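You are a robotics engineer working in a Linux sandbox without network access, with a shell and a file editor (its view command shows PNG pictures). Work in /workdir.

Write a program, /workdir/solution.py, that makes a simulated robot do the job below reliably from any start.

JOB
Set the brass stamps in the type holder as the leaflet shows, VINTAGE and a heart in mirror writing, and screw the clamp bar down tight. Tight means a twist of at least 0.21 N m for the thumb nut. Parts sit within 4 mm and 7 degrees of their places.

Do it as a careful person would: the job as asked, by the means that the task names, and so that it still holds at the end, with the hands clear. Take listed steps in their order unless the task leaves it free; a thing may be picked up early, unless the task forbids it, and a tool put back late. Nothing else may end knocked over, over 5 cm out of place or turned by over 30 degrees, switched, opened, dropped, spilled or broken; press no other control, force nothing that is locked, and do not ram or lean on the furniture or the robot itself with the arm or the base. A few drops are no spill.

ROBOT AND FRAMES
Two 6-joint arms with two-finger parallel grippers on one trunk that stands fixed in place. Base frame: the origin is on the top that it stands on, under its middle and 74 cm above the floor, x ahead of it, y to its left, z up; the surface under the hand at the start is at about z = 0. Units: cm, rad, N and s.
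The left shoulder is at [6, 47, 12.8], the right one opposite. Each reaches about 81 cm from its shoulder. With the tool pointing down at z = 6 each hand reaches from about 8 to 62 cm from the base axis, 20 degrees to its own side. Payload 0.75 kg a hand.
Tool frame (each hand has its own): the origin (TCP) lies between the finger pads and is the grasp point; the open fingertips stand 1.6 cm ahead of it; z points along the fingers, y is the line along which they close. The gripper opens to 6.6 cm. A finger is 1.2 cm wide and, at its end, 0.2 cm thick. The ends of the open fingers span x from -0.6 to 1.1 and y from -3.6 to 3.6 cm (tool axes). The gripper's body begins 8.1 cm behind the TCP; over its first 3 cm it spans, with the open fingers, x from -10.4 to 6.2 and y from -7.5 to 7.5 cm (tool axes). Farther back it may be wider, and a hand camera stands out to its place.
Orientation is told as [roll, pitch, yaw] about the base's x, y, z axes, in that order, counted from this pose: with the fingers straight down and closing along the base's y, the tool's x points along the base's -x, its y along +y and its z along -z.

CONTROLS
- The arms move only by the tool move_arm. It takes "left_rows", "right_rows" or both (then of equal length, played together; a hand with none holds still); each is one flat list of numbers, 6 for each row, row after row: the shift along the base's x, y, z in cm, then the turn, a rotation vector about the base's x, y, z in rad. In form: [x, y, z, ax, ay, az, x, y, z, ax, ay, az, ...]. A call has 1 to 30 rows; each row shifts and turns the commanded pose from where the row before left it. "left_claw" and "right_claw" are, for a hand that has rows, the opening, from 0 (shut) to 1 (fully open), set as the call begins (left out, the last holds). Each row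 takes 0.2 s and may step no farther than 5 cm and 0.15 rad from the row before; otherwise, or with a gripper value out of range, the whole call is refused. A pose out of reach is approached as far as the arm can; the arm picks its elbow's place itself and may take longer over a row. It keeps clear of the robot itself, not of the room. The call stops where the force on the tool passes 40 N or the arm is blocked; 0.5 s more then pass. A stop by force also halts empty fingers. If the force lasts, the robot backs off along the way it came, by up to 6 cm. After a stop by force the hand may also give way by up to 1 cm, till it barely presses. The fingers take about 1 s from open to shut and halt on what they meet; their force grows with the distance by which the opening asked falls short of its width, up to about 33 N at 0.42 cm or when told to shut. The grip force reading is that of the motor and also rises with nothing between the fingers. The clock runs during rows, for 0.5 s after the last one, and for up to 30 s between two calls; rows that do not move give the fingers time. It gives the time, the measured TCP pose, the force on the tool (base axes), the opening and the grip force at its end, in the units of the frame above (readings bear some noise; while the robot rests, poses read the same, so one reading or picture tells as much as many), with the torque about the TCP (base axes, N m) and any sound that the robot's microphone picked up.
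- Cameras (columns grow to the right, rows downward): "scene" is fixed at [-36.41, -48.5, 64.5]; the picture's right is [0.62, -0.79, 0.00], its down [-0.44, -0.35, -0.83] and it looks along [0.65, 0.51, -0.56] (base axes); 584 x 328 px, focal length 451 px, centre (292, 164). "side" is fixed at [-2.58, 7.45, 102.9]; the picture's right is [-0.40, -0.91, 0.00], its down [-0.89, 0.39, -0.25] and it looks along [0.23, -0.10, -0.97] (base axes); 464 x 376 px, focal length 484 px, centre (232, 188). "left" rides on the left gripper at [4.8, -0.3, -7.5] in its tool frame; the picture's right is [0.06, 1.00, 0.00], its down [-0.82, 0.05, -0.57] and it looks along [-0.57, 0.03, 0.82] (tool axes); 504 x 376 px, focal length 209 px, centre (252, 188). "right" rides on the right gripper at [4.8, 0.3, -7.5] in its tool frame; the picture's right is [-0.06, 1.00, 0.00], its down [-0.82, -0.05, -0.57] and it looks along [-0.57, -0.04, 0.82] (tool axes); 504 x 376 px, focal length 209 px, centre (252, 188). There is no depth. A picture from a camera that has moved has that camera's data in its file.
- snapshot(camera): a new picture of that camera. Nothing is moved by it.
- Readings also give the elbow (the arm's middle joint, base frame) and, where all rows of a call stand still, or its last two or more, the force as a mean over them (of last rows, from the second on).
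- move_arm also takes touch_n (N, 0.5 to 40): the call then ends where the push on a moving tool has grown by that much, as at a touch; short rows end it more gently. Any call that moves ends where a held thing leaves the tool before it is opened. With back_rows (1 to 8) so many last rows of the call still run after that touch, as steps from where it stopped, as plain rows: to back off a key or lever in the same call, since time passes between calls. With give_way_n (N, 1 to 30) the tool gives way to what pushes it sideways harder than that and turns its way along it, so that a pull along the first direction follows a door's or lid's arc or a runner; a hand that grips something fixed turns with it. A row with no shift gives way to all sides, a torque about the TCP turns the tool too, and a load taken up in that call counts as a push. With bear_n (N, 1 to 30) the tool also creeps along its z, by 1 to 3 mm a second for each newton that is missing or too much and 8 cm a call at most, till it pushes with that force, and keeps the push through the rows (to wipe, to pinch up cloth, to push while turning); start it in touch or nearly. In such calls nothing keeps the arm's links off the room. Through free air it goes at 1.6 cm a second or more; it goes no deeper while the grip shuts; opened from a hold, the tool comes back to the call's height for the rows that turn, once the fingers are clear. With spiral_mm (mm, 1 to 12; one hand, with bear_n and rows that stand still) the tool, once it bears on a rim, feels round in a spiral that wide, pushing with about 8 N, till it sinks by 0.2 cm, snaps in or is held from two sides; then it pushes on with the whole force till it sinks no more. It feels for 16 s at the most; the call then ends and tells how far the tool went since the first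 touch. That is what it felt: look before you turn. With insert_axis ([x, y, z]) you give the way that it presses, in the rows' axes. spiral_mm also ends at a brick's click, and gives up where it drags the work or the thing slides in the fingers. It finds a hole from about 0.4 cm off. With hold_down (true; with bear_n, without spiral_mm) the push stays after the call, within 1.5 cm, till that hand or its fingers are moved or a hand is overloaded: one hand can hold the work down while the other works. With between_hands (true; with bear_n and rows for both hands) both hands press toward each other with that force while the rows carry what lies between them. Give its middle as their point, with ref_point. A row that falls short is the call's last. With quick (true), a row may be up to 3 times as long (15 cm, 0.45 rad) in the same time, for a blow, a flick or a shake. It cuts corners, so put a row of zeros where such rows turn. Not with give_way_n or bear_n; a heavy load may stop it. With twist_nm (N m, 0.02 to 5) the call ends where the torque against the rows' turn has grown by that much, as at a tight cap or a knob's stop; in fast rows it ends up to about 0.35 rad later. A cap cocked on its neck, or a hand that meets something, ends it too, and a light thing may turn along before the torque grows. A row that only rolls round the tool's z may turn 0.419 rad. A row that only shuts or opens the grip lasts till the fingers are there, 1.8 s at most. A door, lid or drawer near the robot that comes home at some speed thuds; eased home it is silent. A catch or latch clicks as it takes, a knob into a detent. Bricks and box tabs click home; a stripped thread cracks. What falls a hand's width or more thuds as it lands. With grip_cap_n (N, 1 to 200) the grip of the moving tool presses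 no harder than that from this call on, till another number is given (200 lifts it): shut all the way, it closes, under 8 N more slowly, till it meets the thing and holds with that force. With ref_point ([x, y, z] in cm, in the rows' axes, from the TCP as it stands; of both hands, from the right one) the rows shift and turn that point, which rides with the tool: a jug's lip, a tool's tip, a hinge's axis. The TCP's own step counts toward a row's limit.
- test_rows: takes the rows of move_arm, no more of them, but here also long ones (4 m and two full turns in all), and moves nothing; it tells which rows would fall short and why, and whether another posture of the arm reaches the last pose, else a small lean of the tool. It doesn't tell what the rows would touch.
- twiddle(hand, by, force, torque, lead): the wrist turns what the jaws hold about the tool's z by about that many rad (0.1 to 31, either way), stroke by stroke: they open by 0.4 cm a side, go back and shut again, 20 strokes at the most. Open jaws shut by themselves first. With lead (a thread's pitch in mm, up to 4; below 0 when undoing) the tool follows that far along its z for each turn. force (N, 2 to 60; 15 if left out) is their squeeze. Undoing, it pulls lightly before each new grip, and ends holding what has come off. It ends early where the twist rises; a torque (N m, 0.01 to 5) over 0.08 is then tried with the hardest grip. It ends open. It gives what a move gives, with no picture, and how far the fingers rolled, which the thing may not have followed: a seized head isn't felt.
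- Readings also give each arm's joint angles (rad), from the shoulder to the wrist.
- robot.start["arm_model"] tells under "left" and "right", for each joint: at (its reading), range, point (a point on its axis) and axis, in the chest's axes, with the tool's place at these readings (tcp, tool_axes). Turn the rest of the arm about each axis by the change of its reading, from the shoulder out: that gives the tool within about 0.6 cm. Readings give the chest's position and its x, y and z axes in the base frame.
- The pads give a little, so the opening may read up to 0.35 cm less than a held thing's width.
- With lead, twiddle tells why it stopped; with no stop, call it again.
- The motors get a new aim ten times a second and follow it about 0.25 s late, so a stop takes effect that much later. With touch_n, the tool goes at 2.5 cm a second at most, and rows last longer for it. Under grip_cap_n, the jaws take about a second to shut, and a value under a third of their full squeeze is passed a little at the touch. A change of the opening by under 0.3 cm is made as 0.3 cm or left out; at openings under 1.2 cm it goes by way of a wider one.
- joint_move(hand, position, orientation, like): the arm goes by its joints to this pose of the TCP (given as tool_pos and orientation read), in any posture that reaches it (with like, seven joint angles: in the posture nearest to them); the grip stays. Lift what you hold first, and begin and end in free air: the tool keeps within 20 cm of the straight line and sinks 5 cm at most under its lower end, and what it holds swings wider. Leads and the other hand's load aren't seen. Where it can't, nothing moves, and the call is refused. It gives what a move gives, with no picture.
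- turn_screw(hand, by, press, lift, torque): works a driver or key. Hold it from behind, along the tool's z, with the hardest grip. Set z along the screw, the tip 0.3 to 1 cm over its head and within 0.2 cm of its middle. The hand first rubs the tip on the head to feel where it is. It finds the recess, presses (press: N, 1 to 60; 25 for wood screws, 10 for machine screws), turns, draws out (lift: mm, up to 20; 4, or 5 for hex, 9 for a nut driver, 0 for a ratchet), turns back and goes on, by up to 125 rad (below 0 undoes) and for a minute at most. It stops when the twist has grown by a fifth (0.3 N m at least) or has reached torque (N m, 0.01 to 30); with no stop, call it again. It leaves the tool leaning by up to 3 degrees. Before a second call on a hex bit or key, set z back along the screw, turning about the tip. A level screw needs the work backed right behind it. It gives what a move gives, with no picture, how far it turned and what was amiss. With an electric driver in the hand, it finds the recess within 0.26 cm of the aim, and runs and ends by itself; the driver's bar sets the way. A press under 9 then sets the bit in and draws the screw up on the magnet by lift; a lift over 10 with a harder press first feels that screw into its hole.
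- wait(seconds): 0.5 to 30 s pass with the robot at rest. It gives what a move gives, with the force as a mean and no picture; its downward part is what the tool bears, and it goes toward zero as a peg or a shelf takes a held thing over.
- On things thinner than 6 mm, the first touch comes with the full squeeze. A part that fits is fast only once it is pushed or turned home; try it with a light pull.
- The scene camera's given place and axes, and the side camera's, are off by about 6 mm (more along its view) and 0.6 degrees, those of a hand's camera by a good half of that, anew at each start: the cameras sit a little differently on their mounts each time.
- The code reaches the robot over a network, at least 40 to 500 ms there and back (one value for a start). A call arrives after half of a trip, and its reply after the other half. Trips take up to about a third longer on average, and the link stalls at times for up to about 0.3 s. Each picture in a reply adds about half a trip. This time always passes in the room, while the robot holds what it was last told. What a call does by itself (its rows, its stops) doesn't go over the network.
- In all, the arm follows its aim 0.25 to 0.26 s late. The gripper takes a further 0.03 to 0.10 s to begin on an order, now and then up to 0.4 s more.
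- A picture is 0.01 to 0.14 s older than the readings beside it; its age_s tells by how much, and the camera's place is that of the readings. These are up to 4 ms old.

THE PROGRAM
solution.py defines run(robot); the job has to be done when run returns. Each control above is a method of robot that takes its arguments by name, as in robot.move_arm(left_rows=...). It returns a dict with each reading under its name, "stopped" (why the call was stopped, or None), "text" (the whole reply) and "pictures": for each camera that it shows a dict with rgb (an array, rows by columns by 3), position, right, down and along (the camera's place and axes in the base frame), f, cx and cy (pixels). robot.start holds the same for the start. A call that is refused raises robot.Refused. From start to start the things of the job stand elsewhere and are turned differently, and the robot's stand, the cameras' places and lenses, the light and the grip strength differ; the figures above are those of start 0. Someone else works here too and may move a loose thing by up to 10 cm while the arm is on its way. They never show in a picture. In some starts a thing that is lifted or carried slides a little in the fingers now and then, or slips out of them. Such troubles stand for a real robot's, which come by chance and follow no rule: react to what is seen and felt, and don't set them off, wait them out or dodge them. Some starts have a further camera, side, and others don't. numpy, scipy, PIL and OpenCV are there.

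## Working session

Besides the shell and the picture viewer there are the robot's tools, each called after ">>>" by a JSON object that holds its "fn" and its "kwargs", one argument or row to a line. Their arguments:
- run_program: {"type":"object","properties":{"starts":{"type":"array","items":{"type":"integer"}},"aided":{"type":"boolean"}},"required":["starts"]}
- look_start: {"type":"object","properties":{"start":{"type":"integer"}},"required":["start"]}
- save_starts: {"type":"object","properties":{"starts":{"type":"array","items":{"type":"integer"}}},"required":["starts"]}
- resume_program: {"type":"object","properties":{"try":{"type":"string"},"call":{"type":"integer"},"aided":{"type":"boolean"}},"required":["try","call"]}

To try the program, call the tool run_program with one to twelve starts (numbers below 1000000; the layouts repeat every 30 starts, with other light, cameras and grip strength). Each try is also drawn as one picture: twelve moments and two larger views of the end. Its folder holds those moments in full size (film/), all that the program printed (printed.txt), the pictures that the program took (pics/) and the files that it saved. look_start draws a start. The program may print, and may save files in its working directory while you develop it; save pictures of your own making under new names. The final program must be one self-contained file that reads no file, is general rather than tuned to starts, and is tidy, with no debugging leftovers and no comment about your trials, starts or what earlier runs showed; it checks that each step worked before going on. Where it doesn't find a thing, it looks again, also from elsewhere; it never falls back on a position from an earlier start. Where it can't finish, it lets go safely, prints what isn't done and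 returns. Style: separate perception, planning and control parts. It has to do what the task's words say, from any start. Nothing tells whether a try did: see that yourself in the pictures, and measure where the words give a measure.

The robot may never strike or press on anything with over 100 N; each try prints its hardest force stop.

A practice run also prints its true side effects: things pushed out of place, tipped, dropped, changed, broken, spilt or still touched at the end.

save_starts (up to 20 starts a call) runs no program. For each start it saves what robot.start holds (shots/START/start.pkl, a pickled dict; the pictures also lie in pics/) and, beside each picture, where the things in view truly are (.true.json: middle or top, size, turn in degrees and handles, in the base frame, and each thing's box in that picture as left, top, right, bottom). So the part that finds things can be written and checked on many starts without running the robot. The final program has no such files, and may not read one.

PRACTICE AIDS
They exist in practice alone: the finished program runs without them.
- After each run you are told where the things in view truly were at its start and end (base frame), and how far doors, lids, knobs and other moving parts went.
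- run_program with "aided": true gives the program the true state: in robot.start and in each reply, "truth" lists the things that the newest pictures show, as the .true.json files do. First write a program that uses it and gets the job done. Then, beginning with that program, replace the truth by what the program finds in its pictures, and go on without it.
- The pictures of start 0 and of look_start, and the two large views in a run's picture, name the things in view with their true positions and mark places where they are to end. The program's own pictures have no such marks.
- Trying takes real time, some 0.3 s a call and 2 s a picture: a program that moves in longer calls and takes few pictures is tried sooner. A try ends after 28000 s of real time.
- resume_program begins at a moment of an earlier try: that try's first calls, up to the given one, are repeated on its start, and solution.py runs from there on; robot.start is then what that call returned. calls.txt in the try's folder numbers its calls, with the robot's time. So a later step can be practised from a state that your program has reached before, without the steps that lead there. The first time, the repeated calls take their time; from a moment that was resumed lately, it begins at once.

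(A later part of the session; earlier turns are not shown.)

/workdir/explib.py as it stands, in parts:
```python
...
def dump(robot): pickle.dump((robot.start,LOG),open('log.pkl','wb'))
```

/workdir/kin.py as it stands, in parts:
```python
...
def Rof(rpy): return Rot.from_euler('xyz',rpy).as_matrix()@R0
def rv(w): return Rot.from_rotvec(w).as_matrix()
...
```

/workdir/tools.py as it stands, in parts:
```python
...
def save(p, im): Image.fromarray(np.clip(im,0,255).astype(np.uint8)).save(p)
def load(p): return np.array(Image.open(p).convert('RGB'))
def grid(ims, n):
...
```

```bash
cd /workdir; cat > tmp/fing2.py <<'EOF'
import sys; sys.path.insert(0,'/workdir')
from kin import *; from tools import *
from scipy.optimize import least_squares
from scipy.ndimage import map_coordinates, gaussian_filter
np.set_printoptions(precision=3,suppress=True,linewidth=200)
def nominal(h):
    s=1 if h=='left' else -1
    a=np.radians(35); ro=s*0.0596
    B=np.array([[0,1,0],[-np.cos(a),0,-np.sin(a)],[-np.sin(a),0,np.cos(a)]]).T
    Rz=rv([0,0,-ro])
    return Rz@np.array([4.8,0,-7.5]), Rz@B
NOM={h:nominal(h) for h in('left','right')}
def gray(im): return gaussian_filter((im.astype(float).mean(2)/255),0.6)
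inst=[]
for run in ['004_start0','004_start10']:
    S,L=pickle.load(open(f'runs/{run}/log.pkl','rb'))
    for h in ('right','left'):
        F=[r for r in L if r['tag']=='finger' and r['hand']==h]
        inst.append((h,[(r['read'][h+'_width'],gray(r['pictures'][h]['rgb'])) for r in F if r['read'][h+'_width']>1]))
for s in range(1,30):
    if s==10: continue
    S=pickle.load(open(f'shots/{s}/start.pkl','rb'))
    for h in('left','right'): inst.append((h,[(S[h+'_width'],gray(S['pictures'][h]['rgb']))]))
def proj(X,h,c):
    p,B=NOM[h]; Y=(X-p-c[:3])@(B@rv(c[3:]))
    return 208.9*Y[...,:2]/Y[...,2:]+[251.5,187.5]
# segments: A,B ; inside to the given side
seg=np.array([[[0.55,0.25,1.75],[1.2,2.0,-2.2]],[[-0.52,0.08,1.6],[-2.0,0.6,-4.4]],[[0.35,0.03,1.9],[-0.35,0.03,1.9]],[[2.33,1.6,-4.2],[2.33,2.3,-4.2]]])
def world(seg,s,w): return seg*[1,s,1]+[0,s*w/2,0]
def measure(im,h,c,w,seg,rad):
    out=[]
    for s in(-1,1):
        for k,sg in enumerate(world(seg,s,w)):
            n=[14,18,3,4][k]
            t=np.linspace(0.05,0.95,n)[:,None]; P=proj(sg[0]+t*(sg[1]-sg[0]),h,c); d=P[-1]-P[0]; d/=np.linalg.norm(d)
            nn=np.array([d[1],-d[0]])*s*[1,-1,-1,1][k]
            o=np.arange(-rad,rad+.01,0.5); G=P[:,None]+o[None,:,None]*nn
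            v=map_coordinates(im,[G[...,1],G[...,0]],order=1,mode='nearest'); lv=np.log(v+0.05); g=np.gradient(lv,axis=1); g2=np.gradient(v,axis=1)
            for i in range(n):
                j=g[i,1:-1].argmax()+1
                a=max(1,j-3); j=a+g2[i,a:min(j+4,len(o)-1)].argmax()
                if g[i,j]<0.05 or not(3<P[i,0]<500 and 3<P[i,1]<372): continue
                a,b,cc=g2[i,j-1:j+2]; dd=np.clip(0.5*(a-cc)/(a-2*b+cc-1e-9),-.5,.5)
                out.append((s,k,*(P[i]+(o[j]+dd*0.5)*nn)))
    return np.array(out)
def resid(M,h,c,w,seg):
    r=np.zeros(len(M))
    for s in(-1,1):
        E=proj(world(seg,s,w),h,c); d=E[:,1]-E[:,0]; d/=np.linalg.norm(d,axis=1)[:,None]
        m=M[:,0]==s; k=M[m,1].astype(int); v=M[m,2:]-E[k,0]; r[m]=v[:,0]*d[k,1]-v[:,1]*d[k,0]
    return r
sig=np.array([.25,.25,.4,.005,.005,.005])
C=np.zeros((len(inst),6))
def fitcam(i,rad):
    h,F=inst[i]; Ms=[measure(im,h,C[i],w,seg,rad) for w,im in F]
    r=least_squares(lambda c:np.concatenate([resid(M,h,c,w,seg) for M,(w,_) in zip(Ms,F)]+[c/sig*0.5]),C[i],loss='cauchy',f_scale=max(rad/6,.5),x_scale=sig); C[i]=r.x
    return Ms
from scipy.sparse import lil_matrix
def joint(idx,rad):
    global seg
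    Ms={i:fitcam(i,rad) for i in idx}
    def unpack(x):
        sg=seg.copy(); sg[:2,:,:2]=x[:8].reshape(2,2,2); sg[2,:,1]=x[8]; sg[2,:,2]=x[9]; sg[3,:,0]=x[10]; sg[3,:,2]=x[11]; return sg
    x0=np.r_[seg[:2,:,:2].ravel(),seg[2,0,1:],seg[3,0,0],seg[3,0,2],C[idx].ravel()]
    def parts(x):
        sg=unpack(x); cs=x[12:].reshape(-1,6)
        return [np.concatenate([resid(M,inst[i][0],c,w,sg) for M,(w,_) in zip(Ms[i],inst[i][1])]+[c/sig*0.3]) for i,c in zip(idx,cs)]
    P=parts(x0); sp=lil_matrix((sum(map(len,P)),len(x0))); a=0
    for n,p in enumerate(P): sp[a:a+len(p),:12]=1; sp[a:a+len(p),12+6*n:18+6*n]=1; a+=len(p)
    r=least_squares(lambda x:np.concatenate(parts(x)),x0,loss='cauchy',f_scale=max(rad/8,.4),jac_sparsity=sp,x_scale='jac',max_nfev=25,tr_options=dict(atol=1e-10,btol=1e-10))
    seg=unpack(r.x); C[idx]=r.x[12:].reshape(-1,6); print(rad,np.median(np.abs(r.fun)),seg.reshape(4,6))
for rad in(20,10,5,3): joint([0],rad)
for i in range(len(inst)):
    for rad in(30,20,10,5): fitcam(i,rad)
for rad in(5,3): joint([0,1,2,3],rad)
for it in range(3):
    joint(list(range(len(inst))),4)
    m=np.median(C[:,:3],0); m[1]=0; C[:,:3]-=m; seg-=m; print('mean',m)
print(C[:12],C.mean(0),C.std(0))
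pickle.dump((seg,C),open('tmp/fing.pkl','wb'))
ims=[]
for i,k in((0,0),(1,3),(2,6),(7,0)):
    h,F=inst[i]; w,im=F[k]; o=cv2.cvtColor((up(im,1.6).clip(0,1)**.5*255).astype(np.uint8),cv2.COLOR_GRAY2RGB)
    M=measure(im,h,C[i],w,seg,3); print([(s,k,np.round(np.median(resid(M,h,C[i],w,seg)[(M[:,0]==s)&(M[:,1]==k)]),2)) for s in(-1,1) for k in range(4)])
    for s in(-1,1):
        for E in proj(world(seg,s,w),h,C[i]): cv2.line(o,tuple(((E[0]+.5)*1.6).astype(int).tolist()),tuple(((E[1]+.5)*1.6).astype(int).tolist()),(255,0,0),1)
    ims.append(o)
save('tmp/a.png',grid(ims,2))
EOF
time python3 tmp/fing2.py 2>&1 | sed 's/np.float64//g'
```

```text
20 0.1390884227628204 [[ 0.444 -0.053  1.75   1.501  1.714 -2.2  ]
 [-0.241 -0.061  1.6   -2.035  0.55  -4.4  ]
 [ 0.35  -0.017  1.148 -0.35  -0.017  1.148]
 [ 2.315  1.6   -4.218  2.315  2.3   -4.218]]
10 0.1405279053777484 [[ 0.442 -0.062  1.75   1.503  1.725 -2.2  ]
 [-0.256 -0.049  1.6   -2.045  0.55  -4.4  ]
 [ 0.35  -0.013  1.176 -0.35  -0.013  1.176]
 [ 2.312  1.6   -4.221  2.312  2.3   -4.221]]
5 0.12311417388019119 [[ 0.443 -0.059  1.75   1.504  1.726 -2.2  ]
 [-0.27  -0.05   1.6   -2.037  0.55  -4.4  ]
 [ 0.35  -0.014  1.175 -0.35  -0.014  1.175]
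 [ 2.311  1.6   -4.223  2.311  2.3   -4.223]]
3 0.11431158024214128 [[ 0.443 -0.058  1.75   1.504  1.727 -2.2  ]
 [-0.271 -0.05   1.6   -2.036  0.55  -4.4  ]
 [ 0.35  -0.014  1.175 -0.35  -0.014  1.175]
 [ 2.311  1.6   -4.223  2.311  2.3   -4.223]]
5 0.13480193359945414 [[ 0.453 -0.064  1.75   1.488  1.766 -2.2  ]
 [-0.278 -0.041  1.6   -2.065  0.559 -4.4  ]
 [ 0.35  -0.007  1.208 -0.35  -0.007  1.208]
 [ 2.346  1.6   -4.253  2.346  2.3   -4.253]]
3 0.1258952797529771 [[ 0.45  -0.048  1.75   1.49   1.762 -2.2  ]
 [-0.279 -0.042  1.6   -2.069  0.559 -4.4  ]
 [ 0.35  -0.008  1.215 -0.35  -0.008  1.215]
 [ 2.375  1.6   -4.281  2.375  2.3   -4.281]]
4 0.12798040533473198 [[ 0.447 -0.033  1.75   1.494  1.752 -2.2  ]
 [-0.278 -0.042  1.6   -2.069  0.559 -4.4  ]
 [ 0.35  -0.005  1.232 -0.35  -0.005  1.232]
 [ 2.377  1.6   -4.286  2.377  2.3   -4.286]]
mean [ 0.312  0.    -0.029]
4 0.12045151554504585 [[ 0.134 -0.028  1.779  1.184  1.748 -2.171]
 [-0.592 -0.041  1.629 -2.381  0.559 -4.371]
 [ 0.038 -0.005  1.264 -0.662 -0.005  1.264]
 [ 2.068  1.6   -4.262  2.068  2.3   -4.262]]
mean [0.004 0.    0.001]
4 0.11850994524107428 [[ 0.13  -0.024  1.778  1.181  1.747 -2.172]
 [-0.596 -0.041  1.628 -2.386  0.559 -4.372]
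 [ 0.033 -0.005  1.264 -0.667 -0.005  1.264]
 [ 2.067  1.6   -4.266  2.067  2.3   -4.266]]
mean [0.    0.    0.001]
[[ 0.281  0.002 -0.323 -0.067 -0.003 -0.005]
 [-0.223 -0.144  0.395 -0.07   0.003 -0.005]
 [ 0.01  -0.151 -0.097 -0.07  -0.011  0.003]
 [-0.174  0.131 -0.13  -0.055  0.003 -0.001]
 [ 0.389  0.156 -0.33  -0.067  0.003 -0.004]
 [-0.622  0.042  0.499 -0.06  -0.002 -0.003]
 [-0.068  0.238 -0.144 -0.066 -0.002 -0.006]
 [ 0.224 -0.033 -0.241 -0.071  0.001  0.005]
 [ 0.753 -0.136 -0.367 -0.064  0.003 -0.002]
 [ 0.634  0.416 -0.435 -0.066  0.004  0.007]
 [-0.342 -0.129  0.406 -0.063 -0.005 -0.006]
 [-0.193  0.661  0.208 -0.072  0.     0.007]] [-0.01  -0.024  0.053 -0.064  0.002 -0.001] [0.297 0.264 0.368 0.004 0.007 0.006]
[(-1, 0, (-0.02)), (-1, 1, (-0.07)), (-1, 2, (-0.06)), (-1, 3, (0.59)), (1, 0, (0.16)), (1, 1, (-0.08)), (1, 2, (0.05)), (1, 3, (-0.93))]
[(-1, 0, (-0.08)), (-1, 1, (0.04)), (-1, 2, (-0.02)), (-1, 3, (0.28)), (1, 0, (-0.12)), (1, 1, (-0.02)), (1, 2, (-0.06)), (1, 3, (-0.06))]
[(-1, 0, (0.29)), (-1, 1, (-0.18)), (-1, 2, (-0.08)), (-1, 3, (-0.77)), (1, 0, (0.19)), (1, 1, (0.04)), (1, 2, (0.07)), (1, 3, (0.46))]
[(-1, 0, (0.04)), (-1, 1, (-0.02)), (-1, 2, (0.03)), (-1, 3, (-2.07)), (1, 0, (0.07)), (1, 1, (-0.03)), (1, 2, (-0.08)), (1, 3, (-0.39))]
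real	0m19.552s
user	0m18.746s
sys	0m0.395s
```

View /workdir/tmp/a.png

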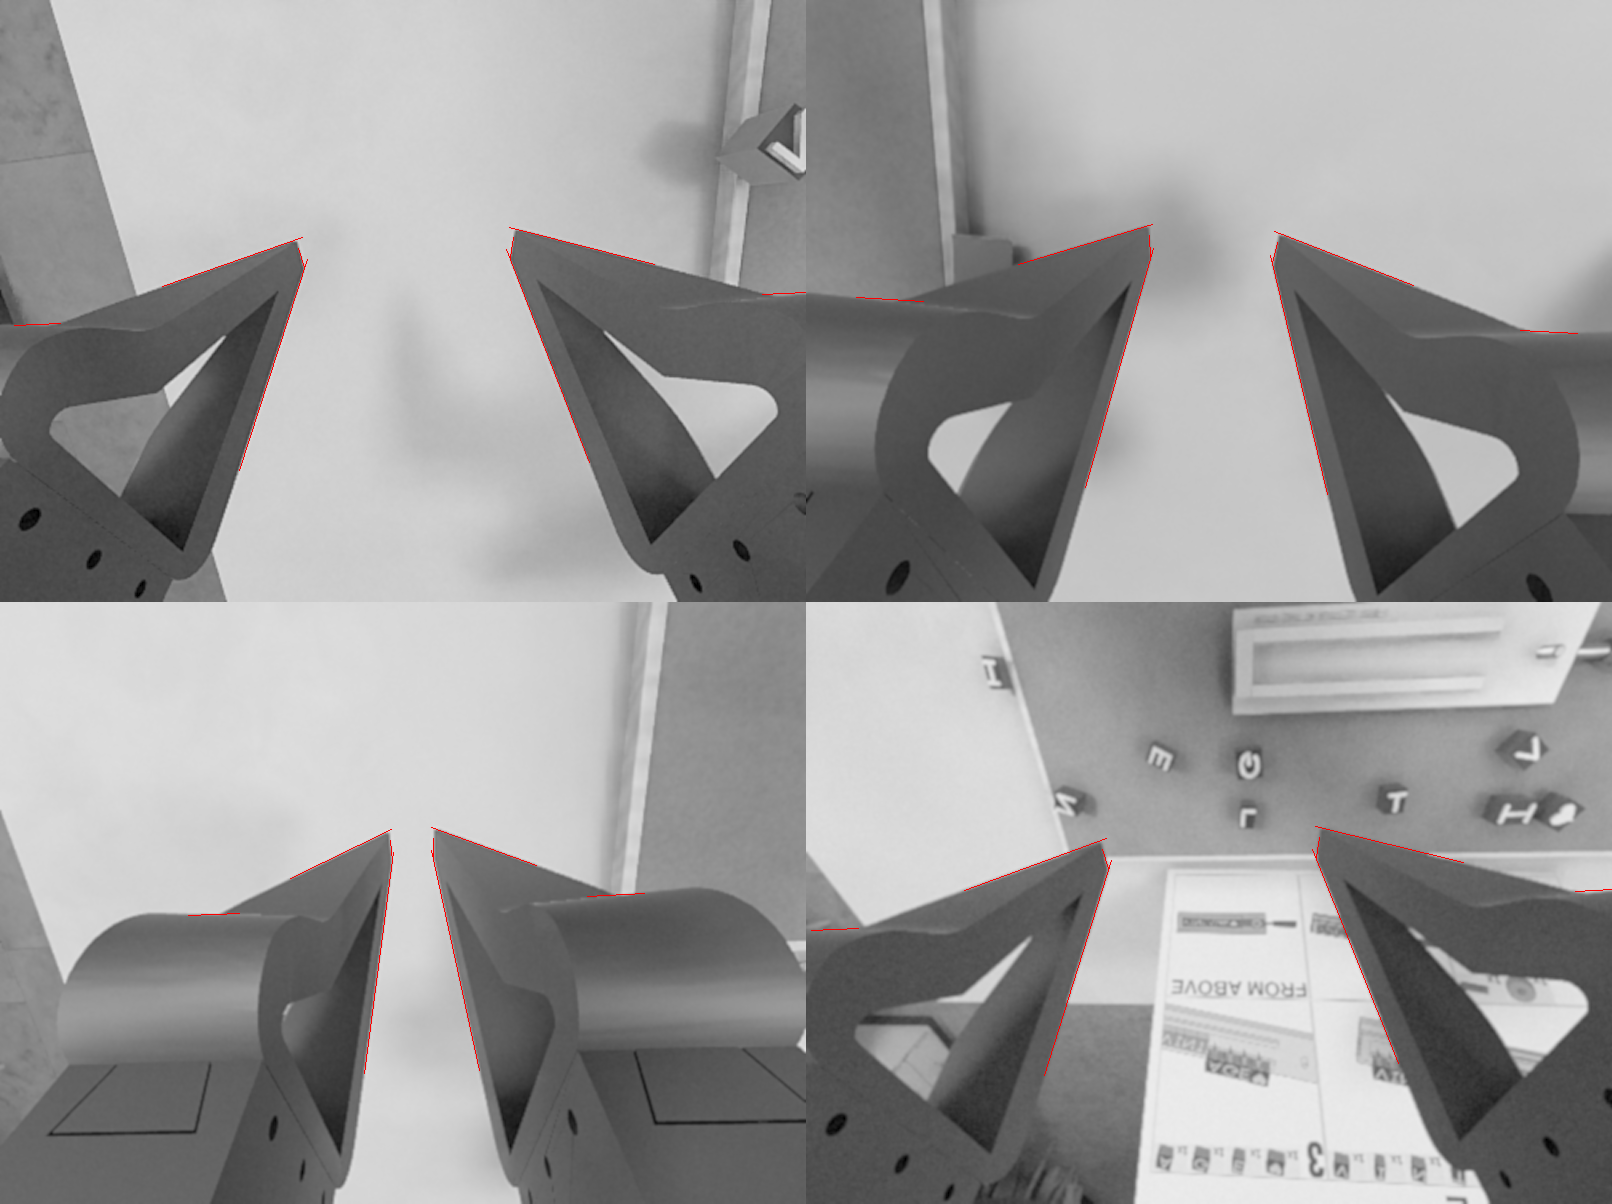

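```bash
cd /workdir; python3 - <<'EOF'
s=open('tmp/fing2.py').read()
s=s.replace("sg[2,:,1]=x[8]; sg[2,:,2]=x[9]; sg[3,:,0]=x[10]; sg[3,:,2]=x[11]","sg[2,:,1:]=x[8:12].reshape(2,2); sg[3,:,0]=x[12]; sg[3,:,2]=x[13]")
s=s.replace("seg[2,0,1:],","seg[2,:,1:].ravel(),").replace("x[12:]","x[14:]").replace(":12]=1",":14]=1").replace("12+6*n:18+6*n","14+6*n:20+6*n")
s=s.replace("[[0.55,0.25,1.75],[1.2,2.0,-2.2]],[[-0.52,0.08,1.6],[-2.0,0.6,-4.4]],[[0.35,0.03,1.9],[-0.35,0.03,1.9]]","[[0.55,0.1,1.5],[1.3,1.7,-2.2]],[[-0.72,0.0,1.2],[-2.0,0.55,-4.4]],[[0.2,0.0,1.55],[-0.5,0.0,1.55]]")
s=s.replace("    m=np.median(C[:,:3],0); m[1]=0; C[:,:3]-=m; seg-=m; print('mean',m)","""    a=C[:,3].mean(); Ry=rv([0,-a,0]); c0=np.array([4.8,0,-7.5]); seg=(seg-c0)@Ry.T+c0; C[:,:3]=C[:,:3]@Ry.T; C[:,3]-=a
    m=np.mean(C[:,:3],0); m[1]=0; C[:,:3]-=m; seg-=m; print('mean',m,a)""")
s=s.replace("for it in range(3):","for it in range(5):")
open('tmp/fing2.py','w').write(s)
EOF
python3 tmp/fing2.py 2>&1 | sed 's/np.float64//g' | tail -27
```

```text
mean [0.001 0.    0.004] -0.00021212342066701607
4 0.10649787984397818 [[ 0.828  0.19   1.565  1.582  1.81  -2.196]
 [-0.192  0.014  1.335 -2.214  0.575 -4.138]
 [ 0.621 -0.002  1.516 -0.082 -0.009  1.499]
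 [ 2.431  1.6   -4.35   2.431  2.3   -4.35 ]]
mean [-0.     0.     0.004] -8.215683169243681e-05
4 0.1080101060948216 [[ 0.828  0.194  1.561  1.583  1.812 -2.2  ]
 [-0.192  0.015  1.331 -2.215  0.575 -4.141]
 [ 0.622 -0.002  1.516 -0.081 -0.009  1.497]
 [ 2.444  1.6   -4.368  2.444  2.3   -4.368]]
mean [-0.     0.     0.002] 9.207982097500338e-06
[[ 0.267  0.003 -0.415 -0.002 -0.006 -0.007]
 [-0.19  -0.139  0.332 -0.004  0.006 -0.002]
 [ 0.011 -0.151 -0.169 -0.005 -0.014  0.   ]
 [-0.16   0.134 -0.177  0.008  0.005  0.001]
 [ 0.382  0.156 -0.432 -0.002  0.006 -0.002]
 [-0.572  0.034  0.473  0.004 -0.004 -0.005]
 [-0.063  0.241 -0.205 -0.003  0.001 -0.003]
 [ 0.233 -0.045 -0.314 -0.008 -0.001  0.003]
 [ 0.718 -0.136 -0.51   0.004  0.006  0.   ]
 [ 0.609  0.41  -0.548 -0.     0.001  0.005]
 [-0.294 -0.119  0.361 -0.    -0.003 -0.003]
 [-0.159  0.67   0.175 -0.01  -0.004  0.004]] [ 0.    -0.034 -0.    -0.     0.003 -0.001] [0.28  0.269 0.405 0.004 0.009 0.006]
[(-1, 0, (-0.11)), (-1, 1, (-0.1)), (-1, 2, (-0.06)), (-1, 3, (1.45)), (1, 0, (0.09)), (1, 1, (-0.05)), (1, 2, (0.04)), (1, 3, (-1.74))]
[(-1, 0, (-0.04)), (-1, 1, (0.0)), (-1, 2, (-0.03)), (-1, 3, (0.18)), (1, 0, (-0.1)), (1, 1, (-0.0)), (1, 2, (-0.03)), (1, 3, (0.1))]
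[(-1, 0, (0.34)), (-1, 1, (-0.13)), (-1, 2, (-0.07)), (-1, 3, (-0.89)), (1, 0, (0.17)), (1, 1, (0.16)), (1, 2, (0.07)), (1, 3, (0.28))]
[(-1, 0, (0.07)), (-1, 1, (-0.06)), (-1, 2, (0.06)), (-1, 3, (-2.75)), (1, 0, (0.02)), (1, 1, (-0.01)), (1, 2, (-0.02)), (1, 3, (-0.15))]
```

```bash
cd /workdir; cat > tmp/h0.py <<'EOF'
import sys; sys.path.insert(0,'/workdir')
from kin import *; from tools import *
S,L=pickle.load(open('runs/004_start0/log.pkl','rb'))
V=[r for r in L if r['tag']=='view' and r['hand']=='right']
g=lambda im:(255*(im/255.)**1.0).astype(np.uint8)
a=V[6]['pictures']['right']['rgb']; b=V[10]['pictures']['right']['rgb']
save('tmp/a.png',np.hstack([up(a[0:300,140:340],4),np.vstack([up(b[0:200,40:300],4),up(V[1]['pictures']['right']['rgb'][0:100,100:360],4)])]))
EOF
python3 tmp/h0.py
```

```text
(no output)
```

View /workdir/tmp/a.png

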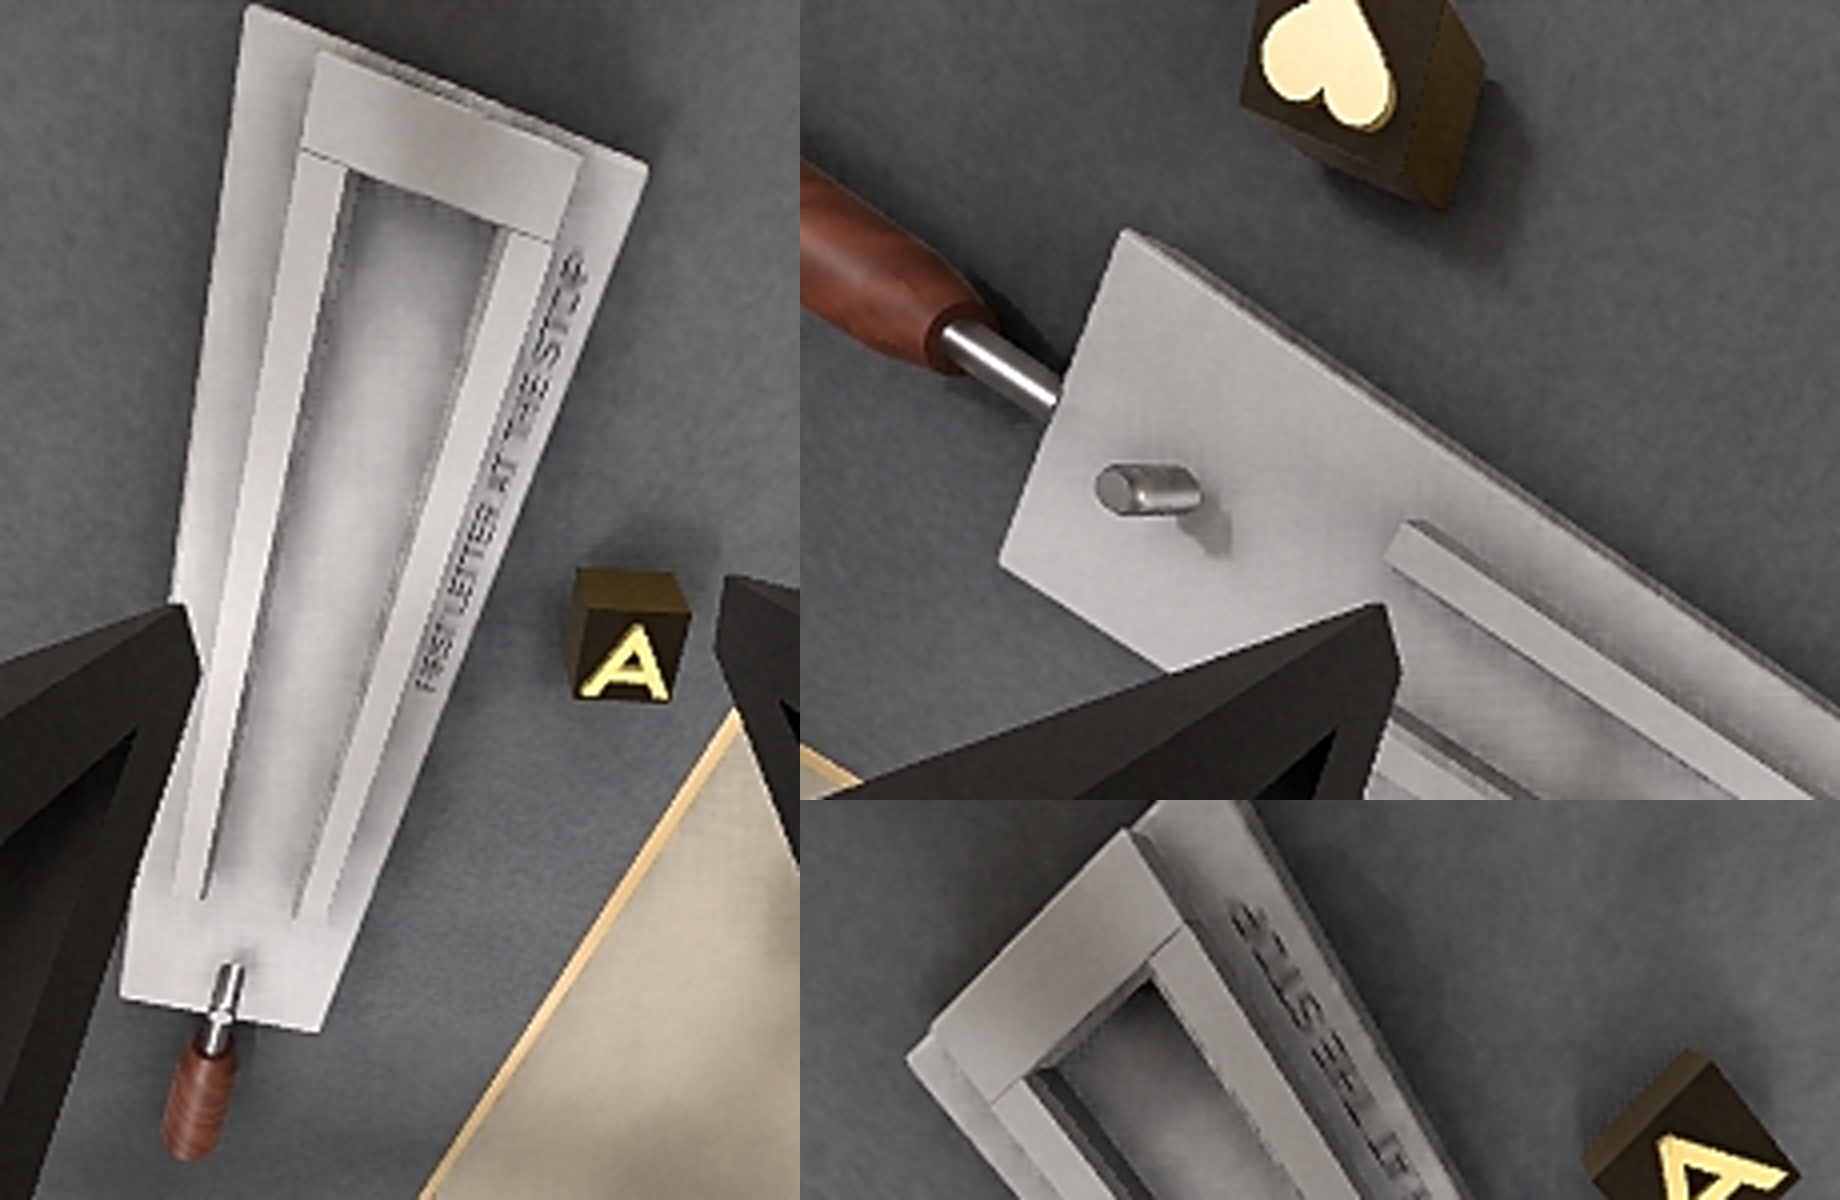

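```bash
cd /workdir; cat > vis0.py <<'EOF'
from kin import *; from tools import *
from scipy.optimize import least_squares
from scipy.ndimage import map_coordinates, gaussian_filter
np.set_printoptions(precision=3,suppress=True,linewidth=200)
def T(R=np.eye(3),p=(0,0,0)):
    M=np.eye(4); M[:3,:3]=R; M[:3,3]=p; return M
inv=np.linalg.inv
def ap(M,X): return X@M[:3,:3].T+M[:3,3]
def dT(c): return T(rv(c[3:]),c[:3])
def nominal(h):
    s=1 if h=='left' else -1
    a=np.radians(35); ro=s*0.0596
    B=np.array([[0,1,0],[-np.cos(a),0,-np.sin(a)],[-np.sin(a),0,np.cos(a)]]).T
    Rz=rv([0,0,-ro])
    return T(Rz@B,Rz@np.array([4.8,0,-7.5]))
def mount(h,c):
    M=nominal(h); return T(M[:3,:3]@rv(c[3:]),M[:3,3]+c[:3])
def pr(Y): return 208.9*Y[...,:2]/np.maximum(Y[...,2:],0.3)+[251.5,187.5]
SEG=np.array([[[0.828,0.194,1.561],[1.583,1.812,-2.2]],[[-0.192,0.015,1.331],[-2.215,0.575,-4.141]],[[0.622,-0.002,1.516],[-0.081,-0.009,1.497]]])
def gray(im): return gaussian_filter((im.astype(float).mean(2)/255),0.6)
def search(im,P,N,rad,minc=0.01):
    o=np.arange(-rad,rad+.01,0.5); G=P[:,None]+o[None,:,None]*N[:,None]
    v=map_coordinates(im,[G[...,1],G[...,0]],order=1,mode='nearest'); g=np.gradient(v,axis=1)
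    j=g[:,1:-1].argmax(1)+1; i=np.arange(len(P)); a,b,c=g[i,j-1],g[i,j],g[i,j+1]
    d=o[j]+0.5*np.clip(0.5*(a-c)/np.minimum(a-2*b+c,-1e-9),-.5,.5)
    return d,b,(b>minc)&(b>=a)&(b>=c)
def calib(h,F):
    c=np.zeros(6); sig=np.array([.28,.28,.4,.005,.005,.005])
    for rad in(30,20,10,5,3):
        obs=[]
        for w,im in F:
            for s in(-1,1):
                for k,sg in enumerate(SEG*[1,s,1]+[0,s*w/2,0]):
                    t=np.linspace(0.05,0.95,[14,18,3][k])[:,None]; X=sg[0]+t*(sg[1]-sg[0]); P=pr(ap(inv(mount(h,c)),X)); d=P[-1]-P[0]; d/=np.linalg.norm(d)
                    N=np.tile(np.array([d[1],-d[0]])*s*[1,-1,-1][k],(len(P),1)); e,b,ok=search(im,P,N,rad)
                    obs.append(np.c_[X,P+e[:,None]*N,N][ok])
        O=np.vstack(obs)
        c=least_squares(lambda c:np.r_[((pr(ap(inv(mount(h,c)),O[:,:3]))-O[:,3:5])*O[:,5:]).sum(1),c/sig*0.5],c,loss='cauchy',f_scale=max(rad/8,.4),x_scale=sig).x
    return c
HULL=np.array([[0.85,0,1.6],[-0.3,0,1.6],[0.85,0.25,1.6],[-0.3,0.25,1.6],[1.9,2.6,-3.5],[2.5,0.8,-4.3],[2.5,2.6,-4.3],[2.4,2.6,-5.4],[-2.6,0.6,-5.2],[-2.6,2.6,-5.5],[1.5,2.6,-7],[-2,0.7,-7.5],[1.5,0.7,-7]])
def fmask(M,w):
    m=np.zeros((376,504),np.uint8)
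    for s in(-1,1):
        for idx in([0,1,2,3,4,8,9],[4,5,6,7,8,9,10,11,12]):
            P=pr(ap(inv(M),HULL[idx]*[1,s,1]+[0,s*w/2,0])); cv2.fillConvexPoly(m,cv2.convexHull(P.round().astype(np.int32)),1)
    return cv2.dilate(m,np.ones((7,7),np.uint8))
def hidden(X,c,boxes):
    d=c-X; hid=np.zeros(len(X),bool)
    with np.errstate(divide='ignore',invalid='ignore'):
        for lo,hi in boxes:
            a=(np.array(lo)+0.02-X)/d; b=(np.array(hi)-0.02-X)/d
            t0=np.minimum(a,b).max(1); t1=np.maximum(a,b).min(1); hid|=(t1>np.maximum(t0,0))&(t0<1)
    return hid
EOF
cat > tmp/h1.py <<'EOF'
import sys; sys.path.insert(0,'/workdir')
from vis0 import *
names='x0 x1 hw zp ri ro zr rx0 sx mi zm'.split()
D=np.array([-7.6,16.4,3.2,0.8,1.2,2.0,1.6,-1.0,15.2,0.6,0.0])
def segs(D):
    x0,x1,hw,zp,ri,ro,zr,rx0,sx,mi,zm=D; S=[]
    for s in(-1,1):
        S+=[([x0,s*hw,zp],[x1,s*hw,zp],[0,s,0],40),([rx0,s*ri,zr],[sx,s*ri,zr],[0,-s,0],25),([rx0,s*ro,zr],[x1,s*ro,zr],[0,s,0],25),([rx0,s*ri,zr],[rx0,s*ro,zr],[-1,0,0],2),([x1,s*ro,zp],[x1,s*hw,zp],[1,0,0],3)]
    S+=[([x0,-hw,zp],[x0,-0.8,zp],[-1,0,0],6),([x0,hw,zp],[x0,0.8,zp],[-1,0,0],6),([sx,-ri,zr],[sx,ri,zr],[-1,0,0],5),([x1,-ro,zr],[x1,ro,zr],[1,0,0],6)]
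    c=np.array([3.5,3.0,0]); a,b=31-mi,14-mi
    for s in(-1,1): S+=[(c+[-a,s*b,zm],c+[a,s*b,zm],[0,-s,0],60),(c+[s*a,-b,zm],c+[s*a,b,zm],[-s,0,0],28)]
    X=[];Tn=[];O=[];K=[]
    for k,(A,B,o,n) in enumerate(S):
        A=np.array(A);B=np.array(B); t=((np.arange(n)+.5)/n)[:,None]; X.append(A+t*(B-A)); Tn+=[(B-A)/np.linalg.norm(B-A)]*n; O+=[o]*n; K+=[k]*n
    boxes=[([x0,-hw,0],[x1,hw,zp]),([rx0,ri,0],[x1,ro,zr]),([rx0,-ro,0],[x1,-ri,zr]),([sx,-ro,0],[x1,ro,zr])]
    return np.vstack(X),np.array(Tn),np.array(O,float),np.array(K),boxes
views=[]
for run,hy in(('004_start0',5.5),('004_start10',0.5)):
    S,L=pickle.load(open(f'runs/{run}/log.pkl','rb')); H=T(rv([0,0,-np.pi/2]),[21,hy,1.12])
    for h in('right','left'):
        c=calib(h,[(r['read'][h+'_width'],gray(r['pictures'][h]['rgb'])) for r in L if r['tag']=='finger' and r['hand']==h and r['read'][h+'_width']>1]); print(run,h,c)
        M=mount(h,c); fm=fmask(M,6.6)
        for r in L:
            if r['tag']=='view' and r['hand']==h:
                rd=r['read']; Tt=T(Rof(rd[h+'_orientation']),rd[h+'_tool_pos'])
                views.append(dict(run=run,h=h,M=M,fm=fm,Tt=Tt,H=H,im=gray(r['pictures'][h]['rgb']),rgb=r['pictures'][h]['rgb'],c=np.zeros(6),rd=rd,pic={k:v for k,v in r['pictures'][h].items() if k!='rgb'}))
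def cam(v,c): return inv(T(rv(c[3:])@v['Tt'][:3,:3],v['Tt'][:3,3]+c[:3])@v['M'])@v['H']
def geo(v,C,G):
    X,Tn,O,K,boxes=G; Y=ap(C,X); P=pr(Y); d=pr(ap(C,X+0.01*Tn))-P; N=np.c_[d[:,1],-d[:,0]]; N/=np.linalg.norm(N,axis=1)[:,None]+1e-12
    N*=-np.sign(((pr(ap(C,X+0.01*O))-P)*N).sum(1))[:,None]
    ok=(Y[:,2]>1)&(P[:,0]>3)&(P[:,0]<500)&(P[:,1]>3)&(P[:,1]<372); ok[ok]&=v['fm'][P[ok,1].astype(int),P[ok,0].astype(int)]==0
    ok&=~hidden(X,inv(C)[:3,3],boxes)
    return P,N,ok
def meas(v,G,rad,sel=None):
    P,N,ok=geo(v,cam(v,v['c']),G); d,b,o2=search(v['im'],P,N,rad,0.006); ok&=o2
    if sel is not None: ok&=sel
    return np.nonzero(ok)[0],(P+d[:,None]*N)[ok],N[ok]
sig=np.array([1,1,1,.06,.06,.06])
def fit(v,G,rad,sel=None):
    i,Q,N=meas(v,G,rad,sel)
    r=least_squares(lambda c:np.r_[((pr(ap(cam(v,c),G[0][i]))-Q)*N).sum(1),c/sig*.3],v['c'],loss='cauchy',f_scale=max(rad/5,.4),x_scale=sig); v['c']=r.x; v['n']=(np.abs(r.fun)<0.7).mean(); v['J']=r.jac
    return i,Q,N
G=segs(D); K=G[3]; outer=np.isin(K,[0,5,4,9,10,11])|(K>=14)
for v in views:
    for rad in(25,18,12,8,5): fit(v,G,rad,outer)
print(np.round([v['n'] for v in views],2))
for it,rad in enumerate((8,8,6,5,4,3,2,2)):
    G=segs(D); A=np.zeros((len(D),len(D))); b=np.zeros(len(D)); dG=[(segs(D+1e-3*e)[0]-G[0]) for e in np.eye(len(D))]
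    for v in views:
        i,Q,N=fit(v,G,rad,outer if it<3 else None); 
        i,Q,N=meas(v,G,rad)
        f=lambda c,X:((pr(ap(cam(v,c),X))-Q)*N).sum(1); r=f(v['c'],G[0][i]); w=1/np.sqrt(1+(r/max(rad/4,.4))**2)
        Jc=np.array([(f(v['c']+1e-4*e,G[0][i])-r)/1e-4 for e in np.eye(6)]).T*w[:,None]; Jd=np.array([(f(v['c'],(G[0]+d)[i])-r)/1e-3 for d in dG]).T*w[:,None]
        Hc=inv(Jc.T@Jc+np.diag(.1/sig**2)); A+=Jd.T@Jd-Jd.T@Jc@Hc@Jc.T@Jd; b+=Jd.T@(r*w)-Jd.T@Jc@Hc@Jc.T@(r*w)
    A[-1,-1]+=1e8; D=D-np.linalg.solve(A+np.eye(len(D)),b); print(rad,dict(zip(names,D.round(3).tolist())),np.median([v['n'] for v in views]))
G=segs(D); ims=[]
for v in views[::8][:9]:
    P,N,ok=geo(v,cam(v,v['c']),G); o=up(v['rgb'],1.3)
    for p in P[ok]: cv2.circle(o,tuple(((p+.5)*1.3).astype(int).tolist()),1,(255,0,0),-1)
    ims.append(o)
save('tmp/a.png',grid(ims[:6],3))
pickle.dump([{k:x for k,x in v.items() if k not in('im','rgb','fm')} for v in views],open('tmp/views.pkl','wb'))
EOF
time python3 tmp/h1.py
```

```text
004_start0 right [ 0.259  0.006 -0.425 -0.    -0.006 -0.007]
004_start0 left [-0.194 -0.139  0.327 -0.003  0.006 -0.002]
004_start10 right [ 0.015 -0.15  -0.161 -0.006 -0.014  0.001]
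004_start10 left [-0.143  0.132 -0.149  0.005  0.006  0.001]
[0.84 0.82 0.84 0.82 0.92 0.67 0.84 0.78 0.85 0.87 0.69 0.79 0.73 0.96 0.94 0.48 0.92 0.9  0.88 0.84 0.74 0.93 0.73 0.51 0.89 0.89 0.93 0.66 0.94 0.95 0.98 0.71 0.79 0.72 0.81 0.86 0.77 0.67 0.81
 0.32 0.75 0.97 0.82 0.82 0.85 0.91 0.59 0.89 0.77 0.89 0.86 0.63 0.76 0.93 0.91 0.74 0.78 0.92 0.83 0.79 0.86 0.62 0.86 0.85 0.97 0.77 0.63 0.84 0.92 0.9  0.78 0.94 0.88 0.83 0.73 0.76 0.95 0.78
 0.86 0.84 1.   0.99 0.9  0.74 0.99 0.82 0.81 0.7 ]
8 {'x0': -7.898, 'x1': 16.393, 'hw': 3.229, 'zp': 1.008, 'ri': 1.284, 'ro': 2.041, 'zr': 1.884, 'rx0': -1.429, 'sx': 15.058, 'mi': 0.553, 'zm': -0.0} 0.813508064516129
8 {'x0': -7.99, 'x1': 16.356, 'hw': 3.205, 'zp': 1.156, 'ri': 1.282, 'ro': 2.029, 'zr': 2.087, 'rx0': -1.626, 'sx': 15.005, 'mi': 0.571, 'zm': -0.0} 0.911922663802363
6 {'x0': -7.983, 'x1': 16.335, 'hw': 3.189, 'zp': 1.237, 'ri': 1.278, 'ro': 2.012, 'zr': 2.17, 'rx0': -1.653, 'sx': 14.983, 'mi': 0.58, 'zm': -0.0} 0.9428519593613933
5 {'x0': -7.98, 'x1': 16.331, 'hw': 3.184, 'zp': 1.278, 'ri': 1.277, 'ro': 2.006, 'zr': 2.214, 'rx0': -1.664, 'sx': 14.99, 'mi': 0.585, 'zm': -0.0} 0.9287346593313585
4 {'x0': -7.974, 'x1': 16.346, 'hw': 3.183, 'zp': 1.301, 'ri': 1.277, 'ro': 2.005, 'zr': 2.239, 'rx0': -1.662, 'sx': 15.002, 'mi': 0.587, 'zm': -0.0} 0.9415184678522572
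3 {'x0': -7.973, 'x1': 16.36, 'hw': 3.183, 'zp': 1.32, 'ri': 1.279, 'ro': 2.003, 'zr': 2.265, 'rx0': -1.662, 'sx': 15.004, 'mi': 0.59, 'zm': -0.0} 0.9598491825926778
2 {'x0': -7.967, 'x1': 16.375, 'hw': 3.183, 'zp': 1.341, 'ri': 1.28, 'ro': 2.003, 'zr': 2.289, 'rx0': -1.658, 'sx': 15.008, 'mi': 0.593, 'zm': -0.0} 0.9814751286449399
2 {'x0': -7.969, 'x1': 16.385, 'hw': 3.184, 'zp': 1.345, 'ri': 1.281, 'ro': 2.004, 'zr': 2.294, 'rx0': -1.662, 'sx': 15.011, 'mi': 0.597, 'zm': -0.0} 0.9825925715691283
real	0m9.162s
user	0m8.736s
sys	0m0.253s
```

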